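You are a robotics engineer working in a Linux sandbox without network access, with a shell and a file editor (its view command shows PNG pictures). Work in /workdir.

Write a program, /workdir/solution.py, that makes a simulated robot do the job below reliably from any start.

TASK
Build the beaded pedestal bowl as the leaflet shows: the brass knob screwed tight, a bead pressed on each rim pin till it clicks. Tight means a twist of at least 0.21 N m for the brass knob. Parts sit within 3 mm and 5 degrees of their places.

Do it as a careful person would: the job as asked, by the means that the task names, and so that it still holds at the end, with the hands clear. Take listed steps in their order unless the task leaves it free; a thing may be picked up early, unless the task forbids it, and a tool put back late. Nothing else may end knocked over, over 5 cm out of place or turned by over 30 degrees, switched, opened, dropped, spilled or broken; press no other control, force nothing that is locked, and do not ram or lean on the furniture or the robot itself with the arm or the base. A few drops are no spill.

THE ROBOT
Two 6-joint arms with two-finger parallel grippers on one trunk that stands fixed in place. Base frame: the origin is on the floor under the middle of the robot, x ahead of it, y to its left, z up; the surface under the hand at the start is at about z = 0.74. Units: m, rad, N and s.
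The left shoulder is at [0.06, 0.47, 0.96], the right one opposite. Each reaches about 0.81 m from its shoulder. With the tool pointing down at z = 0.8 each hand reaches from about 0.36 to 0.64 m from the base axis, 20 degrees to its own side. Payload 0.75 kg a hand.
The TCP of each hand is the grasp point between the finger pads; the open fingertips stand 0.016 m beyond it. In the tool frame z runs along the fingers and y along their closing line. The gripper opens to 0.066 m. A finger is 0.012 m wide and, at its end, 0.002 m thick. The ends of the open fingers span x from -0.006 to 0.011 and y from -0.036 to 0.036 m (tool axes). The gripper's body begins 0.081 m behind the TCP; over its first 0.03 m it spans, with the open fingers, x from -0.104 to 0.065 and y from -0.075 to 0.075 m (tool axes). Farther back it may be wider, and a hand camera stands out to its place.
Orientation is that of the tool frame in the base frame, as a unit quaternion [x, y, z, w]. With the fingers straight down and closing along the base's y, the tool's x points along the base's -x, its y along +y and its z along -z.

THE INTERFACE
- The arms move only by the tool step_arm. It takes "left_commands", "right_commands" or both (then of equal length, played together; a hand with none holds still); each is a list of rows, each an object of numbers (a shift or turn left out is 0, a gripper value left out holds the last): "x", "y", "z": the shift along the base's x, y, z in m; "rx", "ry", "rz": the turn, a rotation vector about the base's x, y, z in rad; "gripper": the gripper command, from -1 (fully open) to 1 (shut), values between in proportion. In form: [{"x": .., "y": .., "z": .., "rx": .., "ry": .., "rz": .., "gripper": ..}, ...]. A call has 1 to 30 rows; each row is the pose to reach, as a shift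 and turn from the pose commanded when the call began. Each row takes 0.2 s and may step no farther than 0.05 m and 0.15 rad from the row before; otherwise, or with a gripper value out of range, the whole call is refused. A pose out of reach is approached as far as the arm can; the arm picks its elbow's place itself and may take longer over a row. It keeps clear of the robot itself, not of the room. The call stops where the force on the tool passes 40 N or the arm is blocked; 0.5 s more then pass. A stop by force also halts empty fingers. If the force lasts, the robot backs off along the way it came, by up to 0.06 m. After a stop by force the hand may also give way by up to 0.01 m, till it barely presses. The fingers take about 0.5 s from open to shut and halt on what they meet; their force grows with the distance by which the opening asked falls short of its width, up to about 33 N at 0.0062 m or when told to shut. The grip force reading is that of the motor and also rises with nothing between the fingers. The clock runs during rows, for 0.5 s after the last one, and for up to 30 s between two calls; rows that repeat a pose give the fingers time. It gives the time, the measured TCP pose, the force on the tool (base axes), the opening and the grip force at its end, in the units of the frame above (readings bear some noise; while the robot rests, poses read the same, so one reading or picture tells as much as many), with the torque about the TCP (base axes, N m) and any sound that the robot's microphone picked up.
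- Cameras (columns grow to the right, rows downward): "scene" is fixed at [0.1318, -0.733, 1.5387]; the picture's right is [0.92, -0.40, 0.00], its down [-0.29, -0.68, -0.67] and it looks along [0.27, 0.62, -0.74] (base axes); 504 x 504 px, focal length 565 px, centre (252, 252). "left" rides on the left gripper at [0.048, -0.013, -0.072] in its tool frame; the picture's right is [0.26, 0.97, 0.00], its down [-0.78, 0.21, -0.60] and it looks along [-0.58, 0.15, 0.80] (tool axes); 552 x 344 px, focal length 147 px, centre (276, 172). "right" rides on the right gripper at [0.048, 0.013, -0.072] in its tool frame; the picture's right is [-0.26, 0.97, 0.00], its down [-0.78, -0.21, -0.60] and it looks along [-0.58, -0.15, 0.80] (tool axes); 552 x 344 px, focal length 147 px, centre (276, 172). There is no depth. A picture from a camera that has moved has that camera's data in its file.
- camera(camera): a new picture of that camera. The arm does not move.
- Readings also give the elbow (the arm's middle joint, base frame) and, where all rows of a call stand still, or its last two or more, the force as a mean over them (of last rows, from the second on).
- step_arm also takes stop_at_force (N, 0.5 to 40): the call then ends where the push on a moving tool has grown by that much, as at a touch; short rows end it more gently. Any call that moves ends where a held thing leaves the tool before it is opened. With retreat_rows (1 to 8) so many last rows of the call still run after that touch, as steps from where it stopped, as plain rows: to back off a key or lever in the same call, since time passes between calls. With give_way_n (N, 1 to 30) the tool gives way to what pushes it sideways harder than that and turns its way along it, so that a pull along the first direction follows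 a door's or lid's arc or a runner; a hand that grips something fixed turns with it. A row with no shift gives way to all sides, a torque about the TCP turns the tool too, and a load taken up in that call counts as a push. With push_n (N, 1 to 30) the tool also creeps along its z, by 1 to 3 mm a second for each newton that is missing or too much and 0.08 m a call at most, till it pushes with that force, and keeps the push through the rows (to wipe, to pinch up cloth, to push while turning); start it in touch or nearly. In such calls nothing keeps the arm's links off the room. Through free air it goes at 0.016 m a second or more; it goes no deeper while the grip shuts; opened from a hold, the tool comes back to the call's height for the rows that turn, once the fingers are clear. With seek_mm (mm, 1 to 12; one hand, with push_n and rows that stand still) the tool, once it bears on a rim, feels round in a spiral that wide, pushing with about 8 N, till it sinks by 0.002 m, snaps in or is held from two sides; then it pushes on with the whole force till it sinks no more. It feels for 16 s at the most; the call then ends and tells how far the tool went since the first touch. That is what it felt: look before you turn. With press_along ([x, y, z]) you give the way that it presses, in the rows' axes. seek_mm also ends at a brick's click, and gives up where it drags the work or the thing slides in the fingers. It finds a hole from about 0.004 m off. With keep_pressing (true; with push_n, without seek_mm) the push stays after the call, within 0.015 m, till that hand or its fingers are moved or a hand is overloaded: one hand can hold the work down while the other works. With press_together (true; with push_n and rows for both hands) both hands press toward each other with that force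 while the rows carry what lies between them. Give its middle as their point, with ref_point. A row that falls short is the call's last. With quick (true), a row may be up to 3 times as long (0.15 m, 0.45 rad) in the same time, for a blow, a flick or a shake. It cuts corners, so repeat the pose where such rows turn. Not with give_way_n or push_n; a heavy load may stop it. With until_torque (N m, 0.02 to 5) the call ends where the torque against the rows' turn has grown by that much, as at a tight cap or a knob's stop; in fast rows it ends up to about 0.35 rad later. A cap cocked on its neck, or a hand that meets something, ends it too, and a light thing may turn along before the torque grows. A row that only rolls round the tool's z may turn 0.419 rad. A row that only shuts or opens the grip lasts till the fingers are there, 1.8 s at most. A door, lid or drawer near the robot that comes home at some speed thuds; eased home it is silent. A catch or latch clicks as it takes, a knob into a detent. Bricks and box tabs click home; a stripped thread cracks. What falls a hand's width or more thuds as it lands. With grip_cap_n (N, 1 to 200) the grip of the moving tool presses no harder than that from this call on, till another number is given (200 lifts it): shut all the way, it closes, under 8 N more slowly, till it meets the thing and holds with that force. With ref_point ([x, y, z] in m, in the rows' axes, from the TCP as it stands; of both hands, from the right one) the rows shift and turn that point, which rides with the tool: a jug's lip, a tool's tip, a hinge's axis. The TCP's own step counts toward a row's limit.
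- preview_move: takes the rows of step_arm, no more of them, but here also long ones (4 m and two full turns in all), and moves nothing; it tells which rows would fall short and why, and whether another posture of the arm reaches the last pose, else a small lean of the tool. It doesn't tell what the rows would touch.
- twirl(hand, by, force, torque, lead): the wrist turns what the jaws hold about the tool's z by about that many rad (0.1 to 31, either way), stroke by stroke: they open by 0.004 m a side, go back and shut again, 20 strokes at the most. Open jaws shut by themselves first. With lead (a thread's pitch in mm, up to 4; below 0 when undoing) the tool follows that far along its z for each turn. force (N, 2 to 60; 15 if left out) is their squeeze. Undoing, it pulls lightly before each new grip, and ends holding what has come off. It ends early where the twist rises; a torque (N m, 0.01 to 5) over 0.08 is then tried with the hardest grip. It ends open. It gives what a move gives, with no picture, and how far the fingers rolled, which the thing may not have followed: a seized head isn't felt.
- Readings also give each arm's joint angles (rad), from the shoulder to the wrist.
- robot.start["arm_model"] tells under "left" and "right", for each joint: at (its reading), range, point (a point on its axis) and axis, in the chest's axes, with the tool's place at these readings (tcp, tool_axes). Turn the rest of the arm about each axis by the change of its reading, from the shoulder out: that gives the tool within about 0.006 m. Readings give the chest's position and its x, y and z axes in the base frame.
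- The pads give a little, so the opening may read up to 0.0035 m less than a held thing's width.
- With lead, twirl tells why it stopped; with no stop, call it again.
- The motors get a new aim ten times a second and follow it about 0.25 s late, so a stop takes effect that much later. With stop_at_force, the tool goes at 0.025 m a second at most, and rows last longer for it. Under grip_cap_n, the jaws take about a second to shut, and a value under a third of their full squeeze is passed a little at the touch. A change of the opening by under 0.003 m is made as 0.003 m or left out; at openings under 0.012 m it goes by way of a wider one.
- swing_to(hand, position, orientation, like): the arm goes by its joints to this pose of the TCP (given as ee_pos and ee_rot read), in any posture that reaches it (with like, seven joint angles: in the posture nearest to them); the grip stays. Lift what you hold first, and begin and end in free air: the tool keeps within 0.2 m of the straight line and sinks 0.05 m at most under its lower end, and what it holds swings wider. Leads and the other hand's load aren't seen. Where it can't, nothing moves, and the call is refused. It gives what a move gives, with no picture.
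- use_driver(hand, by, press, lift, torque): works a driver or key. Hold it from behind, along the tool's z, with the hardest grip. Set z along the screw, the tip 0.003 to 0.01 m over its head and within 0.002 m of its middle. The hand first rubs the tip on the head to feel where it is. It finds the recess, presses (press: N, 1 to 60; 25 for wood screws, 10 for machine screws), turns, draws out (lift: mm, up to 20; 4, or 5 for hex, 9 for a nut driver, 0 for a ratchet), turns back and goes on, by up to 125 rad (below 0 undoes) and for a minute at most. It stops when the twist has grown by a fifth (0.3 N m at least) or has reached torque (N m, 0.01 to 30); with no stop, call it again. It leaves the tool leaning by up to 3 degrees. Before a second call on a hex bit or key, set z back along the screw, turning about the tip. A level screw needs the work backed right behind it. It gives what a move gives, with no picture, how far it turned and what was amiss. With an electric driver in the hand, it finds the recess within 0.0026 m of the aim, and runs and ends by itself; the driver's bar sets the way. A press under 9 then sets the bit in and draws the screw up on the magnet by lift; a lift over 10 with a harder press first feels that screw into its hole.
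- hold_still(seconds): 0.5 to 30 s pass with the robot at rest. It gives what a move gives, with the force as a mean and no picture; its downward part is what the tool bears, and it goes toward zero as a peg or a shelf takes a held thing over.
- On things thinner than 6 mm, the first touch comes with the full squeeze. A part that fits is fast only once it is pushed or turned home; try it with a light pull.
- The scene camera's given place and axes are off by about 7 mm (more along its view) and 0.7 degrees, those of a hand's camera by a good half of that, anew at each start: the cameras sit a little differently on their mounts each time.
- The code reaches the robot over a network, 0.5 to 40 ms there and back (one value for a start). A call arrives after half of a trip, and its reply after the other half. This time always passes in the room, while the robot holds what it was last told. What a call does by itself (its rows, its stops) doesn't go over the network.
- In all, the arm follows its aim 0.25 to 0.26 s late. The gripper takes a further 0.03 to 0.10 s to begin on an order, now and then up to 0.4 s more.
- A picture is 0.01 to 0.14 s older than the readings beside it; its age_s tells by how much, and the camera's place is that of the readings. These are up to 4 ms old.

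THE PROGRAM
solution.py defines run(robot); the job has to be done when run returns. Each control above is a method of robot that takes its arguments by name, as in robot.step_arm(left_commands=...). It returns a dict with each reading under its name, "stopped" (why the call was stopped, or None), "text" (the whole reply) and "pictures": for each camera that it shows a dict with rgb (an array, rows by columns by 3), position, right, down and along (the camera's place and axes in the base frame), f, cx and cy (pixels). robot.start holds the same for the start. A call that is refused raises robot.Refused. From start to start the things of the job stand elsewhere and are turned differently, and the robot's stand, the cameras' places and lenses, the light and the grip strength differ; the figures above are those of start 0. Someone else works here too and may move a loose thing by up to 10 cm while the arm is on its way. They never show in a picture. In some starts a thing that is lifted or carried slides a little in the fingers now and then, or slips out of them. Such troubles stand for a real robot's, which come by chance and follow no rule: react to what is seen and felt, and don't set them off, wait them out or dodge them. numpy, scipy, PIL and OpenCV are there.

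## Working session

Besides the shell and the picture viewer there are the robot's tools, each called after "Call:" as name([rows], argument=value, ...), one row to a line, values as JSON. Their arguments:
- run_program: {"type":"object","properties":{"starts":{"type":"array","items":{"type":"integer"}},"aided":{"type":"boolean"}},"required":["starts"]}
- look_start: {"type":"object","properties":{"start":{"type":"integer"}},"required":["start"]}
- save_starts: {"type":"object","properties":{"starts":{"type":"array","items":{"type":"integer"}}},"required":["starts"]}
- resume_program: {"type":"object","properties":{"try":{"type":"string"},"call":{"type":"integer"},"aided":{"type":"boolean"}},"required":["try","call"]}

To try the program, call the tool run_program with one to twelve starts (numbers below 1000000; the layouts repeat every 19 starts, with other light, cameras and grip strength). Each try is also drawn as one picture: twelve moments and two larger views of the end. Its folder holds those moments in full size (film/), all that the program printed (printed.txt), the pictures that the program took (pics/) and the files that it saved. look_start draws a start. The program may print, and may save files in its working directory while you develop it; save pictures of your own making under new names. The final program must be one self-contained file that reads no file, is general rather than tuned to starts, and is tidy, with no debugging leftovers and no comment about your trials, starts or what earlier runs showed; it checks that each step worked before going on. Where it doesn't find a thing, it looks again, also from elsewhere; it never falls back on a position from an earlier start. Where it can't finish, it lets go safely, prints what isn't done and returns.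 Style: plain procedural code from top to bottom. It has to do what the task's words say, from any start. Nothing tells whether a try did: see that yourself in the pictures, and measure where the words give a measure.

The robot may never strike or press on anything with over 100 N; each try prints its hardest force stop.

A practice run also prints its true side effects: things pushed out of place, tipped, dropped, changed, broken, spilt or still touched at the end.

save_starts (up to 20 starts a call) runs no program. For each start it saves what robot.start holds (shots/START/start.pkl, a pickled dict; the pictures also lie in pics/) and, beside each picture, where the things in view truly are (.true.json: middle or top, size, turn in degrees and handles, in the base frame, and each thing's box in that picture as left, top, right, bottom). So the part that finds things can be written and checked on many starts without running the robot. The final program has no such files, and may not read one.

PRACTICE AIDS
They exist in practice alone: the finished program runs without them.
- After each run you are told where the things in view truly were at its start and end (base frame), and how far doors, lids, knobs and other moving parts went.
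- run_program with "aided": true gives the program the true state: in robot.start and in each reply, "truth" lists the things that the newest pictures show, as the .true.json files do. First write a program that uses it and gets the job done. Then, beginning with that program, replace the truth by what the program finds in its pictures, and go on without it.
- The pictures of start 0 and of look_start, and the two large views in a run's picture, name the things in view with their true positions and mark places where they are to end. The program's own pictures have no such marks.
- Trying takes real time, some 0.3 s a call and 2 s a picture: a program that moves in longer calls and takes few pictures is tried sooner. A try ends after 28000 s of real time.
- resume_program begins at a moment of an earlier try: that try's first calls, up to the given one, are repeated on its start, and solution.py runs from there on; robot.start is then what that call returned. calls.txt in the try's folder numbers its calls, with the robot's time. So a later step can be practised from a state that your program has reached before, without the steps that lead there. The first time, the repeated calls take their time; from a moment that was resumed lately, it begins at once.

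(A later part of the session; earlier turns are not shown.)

```bash
cd /workdir/dev; python sum.py 033 | cut -c1-190 | awk '/^==/{n=0} n++<24'
```

```text
== 033_start1
  collar d[0.2 0.3 0.9] T[-0.6 -0.1 -5.7]
  INJ drop knob tcp base [0.3088, -0.1966, 0.9613]
  !! injected slip None tcp [-101.3  -46.9  216.8] w 0.0 F [2.5, 3.4, -1.9] STOP #110
  The knob slipped out of the fingers.
  fell_into_place False [-99. -47. 196.] #111
  places_round knob [-99. -47.   0.] -> [[-100, -48, 0], [8, -183, 0], [-64, -180, 0], [-217, -36, -6]] #121
  fit_any_way 3 views centre [-98.6 -47.1   4.5] axis [-0.01 -0.02 -1.  ] sw -0.39 out 0.99 ring 0.10 pins nan n 218 #130
  fit_any_way 3 views centre [   6.9 -185.1    4.9] axis [ 0.08  0.09 -0.99] sw 0.46 out 0.45 ring 0.31 pins nan n 112 #139
  places_round knob [ 50.   0. 100.] -> [] #146
  places_round knob [-100.   20.    0.] -> [[-98, -47, 0], [-221, -77, -6], [-218, 97, -6]] #154
  fit_any_way 3 views centre [-217.1  -83.2   11.4] axis [-0.09 -0.09  0.99] sw 0.64 out 0.19 ring nan pins nan n 40 #164
  fit_any_way 3 views centre [-218.   97.    5.] axis [0. 0. 1.] sw -0.00 out 0.00 ring nan pins nan n 0 #175
  places_round knob [25. 20.  0.] -> [[-99, -47, 0]] #187
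  places_round knob [-100. -220.    0.] -> [[7, -278, 0], [-221, -263, -6], [-224, -155, -6], [4, -218, 0], [-227, -200, -6]] #197
  fit_any_way 3 views centre [   7.9 -278.1   11.7] axis [-0.    0.18 -0.98] sw -0.54 out 0.38 ring 0.12 pins nan n 55 #209
  !! stopped in row 20 (right hand): the arm was blocked (upper arm on something outside); the commanded pose is now the measured one None tcp [-229.5 -242.2  214.8] w 66.0 F [10.3, -0.6, -0
  fit_any_way 3 views centre [-211.8 -259.     9.2] axis [ 0.57  0.82 -0.01] sw -0.11 out 0.34 ring nan pins nan n 26 #219
  !! stopped in row 12 (right hand): the force on the tool passed its limit at 42 N (the readings are from after the stop); the commanded pose is now the measured one None tcp [ -18.8 -592.6
  !! stopped (right hand): the force on the tool passed its limit at 50 N (the readings are from after the stop); the commanded pose is now the measured one None tcp [ -17.9 -592.   202.1] w
  !! stopped in row 11 (right hand): the force on the tool passed its limit at 46 N (the readings are from after the stop); the commanded pose is now the measured one None tcp [  40.9 -603. 
  places_round knob [  25. -220.    0.] -> [[87, -278, 0], [-3, -275, 0], [72, -275, 0], [102, -281, 0], [-3, -221, 0]] #230
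  !! stopped (right hand): the force on the tool passed its limit at 50 N (the readings are from after the stop); the commanded pose is now the measured one None tcp [  40.1 -602.3  207.7] w
  !! stopped in row 5 (right hand): the force on the tool passed its limit at 40 N (the readings are from after the stop); the commanded pose is now the measured one None tcp [  68.8 -602.6 
== 033_start2
  INJ moved knob (-0.035, 0.02, 0.0)
  dish d[0.1 0.3 1. ] T[-0.5 0.3 -4.5]
  confirm knob False p [-100.1  -47.2    0. ] tilt [-0.  0.] sw 0.07 out 0.35 ring nan pins nan n 25 #128
  places_round knob [-100.  -50.    0.] -> [[-35, 18, 0], [13, -183, 0], [-221, -111, -6], [-224, 27, -6], [-65, -177, 0]] #138
  fit_any_way 3 views centre [-35.4  19.4   4.9] axis [-0.01  0.01 -1.  ] sw -0.33 out 1.00 ring 0.15 pins nan n 221 #149
  fit_any_way 3 views centre [   7.6 -186.2    8.4] axis [-0.16 -0.07 -0.98] sw 0.69 out 0.45 ring 0.21 pins nan n 108 #159
  places_round knob [ 50.   0. 100.] -> [] #166
  places_round knob [-100.   20.    0.] -> [[-35, 19, 0], [-20, 19, 0], [-62, -131, 0]] #175
  fit_any_way 3 views centre [-20.9  20.9  18.8] axis [-0.99 -0.04  0.1 ] sw -0.38 out 0.55 ring nan pins nan n 103 #184
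  fit_any_way 3 views centre [ -63.8 -131.1   11.4] axis [ 0.1  -0.02 -0.99] sw 0.25 out 0.41 ring 0.23 pins nan n 100 #194
  places_round knob [25. 20.  0.] -> [[-36, 19, 0]] #203
  places_round knob [-100. -220.    0.] -> [[-176, -332, -6], [10, -275, 0], [4, -215, 0], [4, -161, 0], [-176, -308, -6]] #213
  fit_any_way 3 views centre [-175.  -334.1    7. ] axis [-0.96  0.08 -0.28] sw 0.13 out 0.35 ring 0.00 pins nan n 55 #224
  fit_any_way 3 views centre [   9.6 -270.8   14.1] axis [ 0.19 -0.05 -0.98] sw 0.19 out 0.43 ring 0.27 pins nan n 105 #233
  places_round knob [  25. -220.    0.] -> [[126, -77, 0], [129, -59, 0]] #243
  fit_any_way 3 views centre [129.4 -87.7  15.7] axis [ 0.02 -0.01  1.  ] sw 0.14 out 0.54 ring nan pins nan n 116 #252
  fit_any_way 3 views centre [128.5 -52.4  10.8] axis [-0.14  0.06 -0.99] sw 0.28 out 0.61 ring 0.27 pins nan n 144 #261
  places_round knob [150.  20.   0.] -> [[5, 73, 0], [311, 130, -6]] #270
  fit_any_way 3 views centre [ 8.6 68.9 13.2] axis [-0.2  -0.01  0.98] sw -0.75 out 0.60 ring nan pins nan n 130 #279
  places_round knob [ 150. -220.    0.] -> [[23, -284, 0]] #288
  fit_any_way 3 views centre [  26.1 -285.7   21.4] axis [-0.24  0.12  0.96] sw -0.42 out 0.54 ring nan pins nan n 117 #298
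  places_round knob [-100.  260.    0.] -> [] #307
  places_round knob [ 25. 260.   0.] -> [] #317
== 033_start5
  dish d[2.7 2.4 6.5] T[-0.6 0.3 -7.2]
  INJ drop knob tcp base [0.3795, -0.1881, 0.9606]
  !! injected slip None tcp [-25.1 -42.2 214.4] w 0.0 F [-6.2, -5.2, -1.9] STOP #123
  The knob slipped out of the fingers.
  fell_into_place False [-25. -42. 193.] #124
  places_round knob [-25. -42.   0.] -> [[-71, -43, 0], [100, 62, 0], [73, -172, 0]] #133
  fit_any_way 3 views centre [-68.  -40.9   6.8] axis [ 0.88  0.31 -0.36] sw -0.49 out 0.94 ring 0.46 pins nan n 221 #142
  places_round knob [ 50.   0. 100.] -> [] #149
  places_round knob [25. 20.  0.] -> [[-72, -41, 0], [87, -122, 0], [-51, -140, 0], [15, -128, 0]] #157
  fit_any_way 3 views centre [  86.3 -126.5   12.3] axis [-0.01 -0.07 -1.  ] sw 0.61 out 0.44 ring 0.12 pins nan n 102 #165
  fit_any_way 3 views centre [ -49.2 -139.8    7.8] axis [ 0.99 -0.11  0.13] sw 0.19 out 0.59 ring 0.31 pins nan n 87 #176
  places_round knob [-100.   20.    0.] -> [[-71, -44, 0], [-56, -140, 0], [10, -128, 0], [-119, -140, 0], [-53, -125, 0]] #185
  fit_any_way 3 views centre [  12.9 -128.1   10.1] axis [ 0.08  0.03 -1.  ] sw 0.03 out 0.52 ring 0.10 pins nan n 116 #195
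  fit_any_way 3 views centre [-122.8 -139.2   19.6] axis [ 0.74 -0.65  0.19] sw -0.30 out 0.47 ring 0.31 pins nan n 85 #204
  places_round knob [150.  20.   0.] -> [[311, 160, -6], [296, 148, -6], [8, 79, 0]] #213
  places_round knob [  25. -220.    0.] -> [[6, -209, 0], [6, -155, 0], [18, -374, -6], [-114, -146, 0], [-45, -374, -6]] #222
  fit_any_way 3 views centre [   5.  -207.4   10.1] axis [ 0.37 -0.02  0.93] sw -0.04 out 0.59 ring nan pins nan n 128 #232
  fit_any_way 3 views centre [   5.1 -156.     4.1] axis [-0.08  0.08 -0.99] sw 0.22 out 0.49 ring 0.02 pins nan n 106 #241
  places_round knob [-100. -220.    0.] -> [[4, -161, 0], [-146, -374, -6], [-53, -377, -6], [-227, -200, -6]] #251
  fit_any_way 3 views centre [-147.  -371.4    6.2] axis [ 0.15  0.16 -0.98] sw -0.18 out 0.48 ring 0.15 pins nan n 108 #262
  fit_any_way 3 views centre [ -51.1 -374.1    3. ] axis [-0.03  0.05 -1.  ] sw 0.37 out 0.17 ring 0.10 pins nan n 41 #272
  places_round knob [ 150. -220.    0.] -> [[-7, -128, 0], [17, -152, 0], [14, -200, 0], [140, -326, 0], [77, -155, 0]] #281
  fit_any_way 3 views centre [  -9.4 -125.6    6.2] axis [-0.03  0.09 -1.  ] sw 0.13 out 0.60 ring 0.21 pins nan n 140 #292
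== 033_start9
  INJ drop foot tcp base [0.3158, -0.0149, 0.9358]
  !! injected slip None tcp [-84.4 128.2 187.5] w 0.0 F [-0.3, -0.9, -4.6] STOP #36
  The foot slipped out of the fingers.
  fell_into_place False [-86. 126. 132.] #37
  places_round foot [-86. 126.   0.] -> [[-84, 128, 0]] #45
  fit_any_way 3 views centre [-84.9 128.2  44.8] axis [-0.  0.  1.] sw -0.27 out 1.00 ring 1.00 pins nan n 264 #54
  search foot centre [-84.9 128.2  44.8] axis [-0.  0.  1.] #54
  INJ drop collar tcp base [0.3781, -0.1296, 0.9037]
  !! injected slip None tcp [-22.8  14.2 156.2] w 0.0 F [-5.2, -5.9, -0.4] STOP #91
  The collar slipped out of the fingers.
  fell_into_place False [-24.  13. 134.] #92
  places_round collar [-24.  13.   0.] -> [[-85, 30, 0], [116, -48, 0], [-175, 9, -6], [125, -6, 0], [-172, -63, -6]] #100
  fit_any_way 3 views centre [-84.1  30.   13.2] axis [-0.01 -0.01  1.  ] sw -0.11 out 1.00 ring 0.92 pins nan n 260 #110
  search collar centre [-84.1  30.   13.2] axis [-0.01 -0.01  1.  ] #110
  INJ drop dish tcp base [0.4149, -0.015, 0.91]
  !! injected slip None tcp [ 12.1 131.8 158.5] w 0.0 F [5.8, 7.6, -2.1] STOP #152
  The dish slipped out of the fingers.
  fell_into_place False [ 29. 200. 112.] #153
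  places_round dish [ 29. 200.   0.] -> [[28, 199, 0]] #160
  fit_any_way 3 views centre [ 27.9 200.2  54.9] axis [-0.  0.  1.] sw -0.18 out 0.97 ring 0.88 pins 0.85 n 564 #166
  search dish centre [ 27.9 200.2  54.9] axis [-0.  0.  1.] #166
  dish d[1.5 6.3 5.7] T[-0.2 0.5 -7.3]
  slide_down_rod False dish off [-21.8 200.1 -95.6] #203
```

```bash
cd /workdir/dev; awk '/^search dish/{f=1} f' ../runs/033_start9/trace.txt | grep -v "^settle" | sed 's/(the readings are from after the stop); the commanded pose is now the measured one//' | head -64 | cut -c1-175
```

```text
search dish centre [ 27.9 200.2  54.9] axis [-0.  0.  1.] #166
plan_grip dish lean [32. -8.] yaw -14 #166
confirm dish True p [ 28.4 200.4   0. ] tilt [-0.1  0.2] sw 0.07 out 0.87 ring 0.71 pins 1.00 n 86 #168
confirm dish True p [ 28.5 200.3   0.1] tilt [-0.1  0.2] sw 0.09 out 0.97 ring 0.87 pins 0.92 n 74 #170
see_held True held [-0.5 35.1 75. ] tilt [1.2 4.2] last sw 0.01 out 0.44 ring 0.18 pins 0.33 n 16 #179
see_held True held [-1.3 36.4 77.9] tilt [-1.2 -0.7] last sw 0.00 out 0.39 ring 0.00 pins 0.00 n 7 #182
see_stack True yaw 0.0 p [50.5  0.4 -0. ] tilt [-0. -0.] sw -0.35 out 1.00 ring nan pins nan n 62 #182
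see_held True held [-1.3 36.8 78.9] tilt [ 0.6 -0.2] last sw 0.00 out 0.47 ring 0.00 pins 0.00 n 9 #184
see_held True held [-1.3 36.9 79.1] tilt [-0.3 -0.1] last sw 0.04 out 0.48 ring 0.00 pins 0.00 n 10 #186
thread_on True hole [-0.2  0.5 -7.3] tcp [ 28.7 -71.4 147.9] w 6.7 F [-2.1, -0.6, 2.6]  #195
see_held True held [-2.  38.4 79.4] tilt [-1.4 -1.3] last sw -0.04 out 0.47 ring 0.06 pins 0.00 n 11 #198
see_held True held [-1.7 39.1 80.7] tilt [-1.  -1.4] last sw -0.01 out 0.41 ring 0.17 pins 0.00 n 15 #200
see_held True held [-1.2 41.4 79.9] tilt [-0.9 -2.5] last sw -0.38 out 0.29 ring 0.14 pins 0.00 n 12 #202
slide_down_rod False dish off [-21.8 200.1 -95.6] #203
plan_rest tcp [-18. 154.  45.] lean [29. 17.] tilt 2 #203
let_go tcp [-18.6 153.3  44.7] w 30.5 F [-0.6, -1.6, 1.9]  #208
places_round dish [-55. 222.   0.] -> [[-53, 215, 0]] #216
fit_any_way 3 views centre [-52.4 215.3  55.1] axis [-0. -0.  1.] sw -0.25 out 0.98 ring 0.89 pins 0.98 n 544 #222
search dish centre [-52.4 215.3  55.1] axis [-0. -0.  1.] #222
plan_grip dish lean [33. -1.] yaw -1 #222
confirm dish True p [-52.1 215.9   0. ] tilt [-0.1 -0.1] sw -0.17 out 0.92 ring 0.88 pins 1.00 n 101 #224
confirm dish True p [-51.9 216.    0. ] tilt [-0.1 -0.1] sw 0.01 out 0.94 ring 0.86 pins 0.92 n 78 #226
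see_held True held [-0.6 34.8 76.6] tilt [-0.6  1.5] last sw 0.08 out 0.42 ring 0.26 pins 0.29 n 19 #233
see_held True held [-0.6 34.6 76.5] tilt [-0.2  0.3] last sw 0.13 out 0.42 ring 0.17 pins 0.00 n 14 #236
see_stack True yaw 0.0 p [50.4  0.2 -0. ] tilt [-0. -0.] sw -0.31 out 1.00 ring nan pins nan n 59 #236
see_held True held [-1. 34. 76.] tilt [0.  0.1] last sw 0.00 out 0.21 ring 0.00 pins 0.00 n 4 #238
see_held True held [-0.9 34.2 76.2] tilt [-0.1 -0.3] last sw -0.03 out 0.21 ring 0.06 pins 0.00 n 6 #240
thread_on True hole [-0.  -0.8 -4.4] tcp [ 30.  -68.6 150.7] w 6.6 F [1.5, 1.7, 1.9]  #244
see_held True held [-0.3 34.8 77.1] tilt [-0.3 -0.2] last sw 0.06 out 0.17 ring 0.14 pins 0.00 n 8 #247
let_go tcp [ 30.2 -68.7 140.4] w 29.6 F [-1.9, -0.9, 0.8]  #248
slide_down_rod True dish off [-0.3  1.1  1.8] #248
CHECKPOINT dish call 248
plan_grip knob lean [-0. -0.] yaw 169 #248
confirm knob True p [-99.8 -49.7  -0. ] tilt [-0.  0.] sw -0.19 out 0.93 ring nan pins nan n 67 #252
confirm knob True p [-99.9 -49.7  -0. ] tilt [-0.  0.] sw -0.17 out 0.95 ring nan pins nan n 58 #254
see_held True held [ 1.7 -0.  21.2] tilt [0.3 0.3] last sw -0.10 out 1.00 ring nan pins nan n 42 #259
see_held True held [ 1.5  0.1 21.1] tilt [0.8 1. ] last sw 0.06 out 0.98 ring nan pins nan n 40 #262
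see_stack True yaw -30.6 p [49.7 -0.1 95.7] tilt [-0.  0.] sw -0.04 out 0.95 ring 0.75 pins 0.92 n 120 #262
INJ drop knob tcp base [0.4471, -0.1442, 0.927]
   !! injected slip None tcp [ 45.4   0.5 179.5] w 0.0 F [-0.9, -0.7, 0.6] STOP #264
The knob slipped out of the fingers.
confirm knob False p [ 45.9  -1.5 105. ] tilt [-0. -0.] sw 0.09 out 0.17 ring nan pins nan n 12 #270
confirm knob False p [ 45.4  -2.7 105. ] tilt [-0. -0.] sw 0.06 out 0.10 ring nan pins nan n 7 #273
confirm knob False p [ 44.    0.3 105. ] tilt [-0.  0.] sw 0.15 out 0.08 ring nan pins nan n 6 #276
fell_into_place False [ 50.  -0. 105.] #276
places_round knob [50. -0.  0.] -> [] #276
places_round knob [ 50.  -0. 100.] -> [[43, 8, 100]] #283
fit_any_way 3 views centre [ 36.9   8.2 113.5] axis [ 0.97  0.2  -0.16] sw 0.23 out 0.26 ring 0.00 pins nan n 47 #289
places_round knob [25. 20.  0.] -> [[177, 157, -6], [132, -20, 0], [87, -107, 0]] #297
fit_any_way 3 views centre [123.8 -19.2  19.6] axis [-0.01  0.95  0.31] sw 0.25 out 0.76 ring 0.10 pins nan n 156 #305
places_round knob [150.  20.   0.] -> [[224, 94, -6], [278, 181, -6], [50, 97, 0], [236, 148, -6]] #314
places_round knob [-100.   20.    0.] -> [[-218, 16, -6], [-218, 46, -6], [7, -122, 0], [-218, 103, -6], [-218, -14, -6]] #323
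fit_any_way 3 views centre [-217.9   12.5   -1.1] axis [-1.   -0.06  0.04] sw 0.17 out 0.36 ring 0.19 pins nan n 61 #333
fit_any_way 3 views centre [-219.2   50.6   -1. ] axis [ 0.13  0.   -0.99] sw 0.32 out 0.24 ring 0.00 pins nan n 51 #345
places_round knob [  25. -220.    0.] -> [] #356
places_round knob [ 150. -220.    0.] -> [] #366
places_round knob [ 25. 260.   0.] -> [[-57, 376, -6]] #376
fit_any_way 3 views centre [-59.4 371.8   5.2] axis [-0.04 -0.05 -1.  ] sw 0.30 out 0.41 ring 0.00 pins nan n 73 #386
places_round knob [-100. -220.    0.] -> [[-218, -281, -6], [7, -275, 0], [-65, -161, 0]] #399
fit_any_way 3 views centre [-213.4 -280.3    9.4] axis [ 0.97 -0.18  0.15] sw 0.37 out 0.52 ring nan pins nan n 73 #413
   !! stopped in row 10 (right hand): the force on the tool passed its limit at 54 N  None tcp [  -7.5 -190.3   25.4] w 59.0 F [3.0, 2.2, -1.1] STOP #416
   !! stopped in row 3 (right hand): the force on the tool passed its limit at 42 N  None tcp [ 186.2 -165.9   28.1] w 56.5 F [15.5, 4.8, -0.6] STOP #419
fit_any_way 3 views centre [  10.5 -274.5    9.1] axis [-0.05 -0.07 -1.  ] sw 0.28 out 0.41 ring 0.14 pins nan n 74 #425
   !! stopped in row 8 (right hand): the force on the tool passed its limit at 40 N  None tcp [-157.8 -127.    64.5] w 66.0 F [-0.7, -0.5, 1.6] STOP #432
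```

View /workdir/runs/033_start1/film.png

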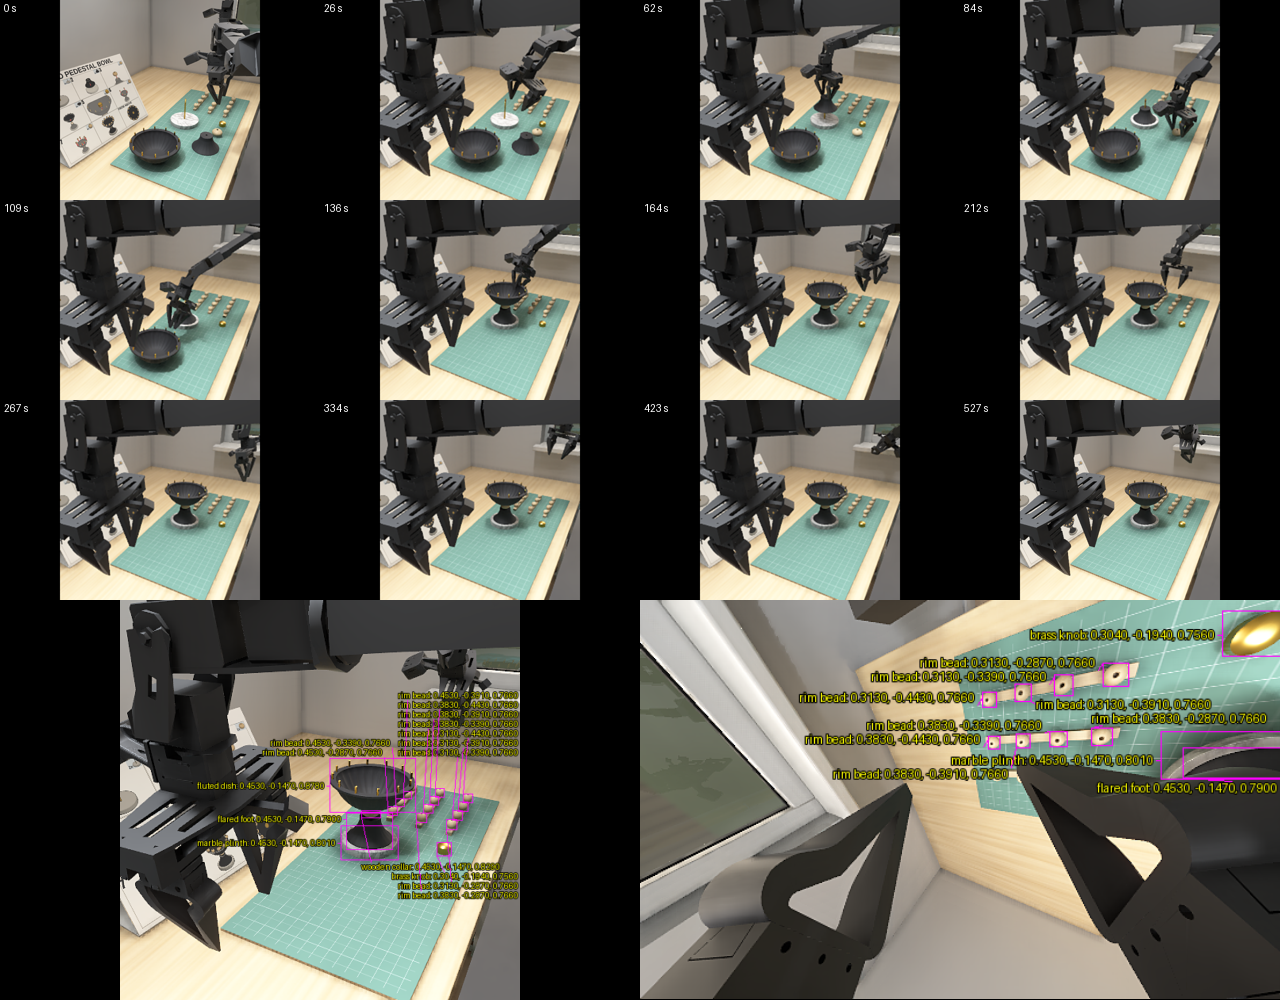

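```bash
cd /workdir; wc -l dev/*.py; ls runs | tail -20
```

```text
    17 dev/a10.py
    20 dev/a11.py
    10 dev/a12.py
    31 dev/a13.py
    36 dev/a2.py
    31 dev/a3.py
    44 dev/a4.py
    33 dev/a5.py
    20 dev/a6.py
    19 dev/a7.py
    42 dev/a8.py
    10 dev/a9.py
    40 dev/base.py
    31 dev/common.py
    16 dev/e10.py
     8 dev/e11.py
    20 dev/e12.py
     9 dev/e13.py
    14 dev/e14.py
    34 dev/e15.py
    20 dev/e16.py
    40 dev/e17.py
    36 dev/e2.py
    45 dev/e3.py
    77 dev/e4.py
    30 dev/e5.py
    27 dev/e6.py
    24 dev/e7.py
    85 dev/e8.py
    16 dev/e9.py
    99 dev/g.py
    53 dev/grid0.py
    40 dev/grid1.py
    48 dev/inject.py
    21 dev/k.py
    28 dev/lag.py
    14 dev/lv.py
   481 dev/p1_core.py
   265 dev/p2_vision.py
   171 dev/p3_plan.py
   209 dev/p4_find.py
   330 dev/p5_job.py
    41 dev/rp.py
    18 dev/sum.py
    22 dev/t1.py
     9 dev/t2.py
     8 dev/tl.py
    18 dev/view.py
    94 dev/wrap.py
  2854 total
030_start14
030_start4
030_start5
030_start7
030_start8
031_start10
031_start11
031_start12
031_start13
031_start15
031_start16
031_start17
031_start9
032_start1
032_start2
032_start9
033_start1
033_start2
033_start5
033_start9
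```

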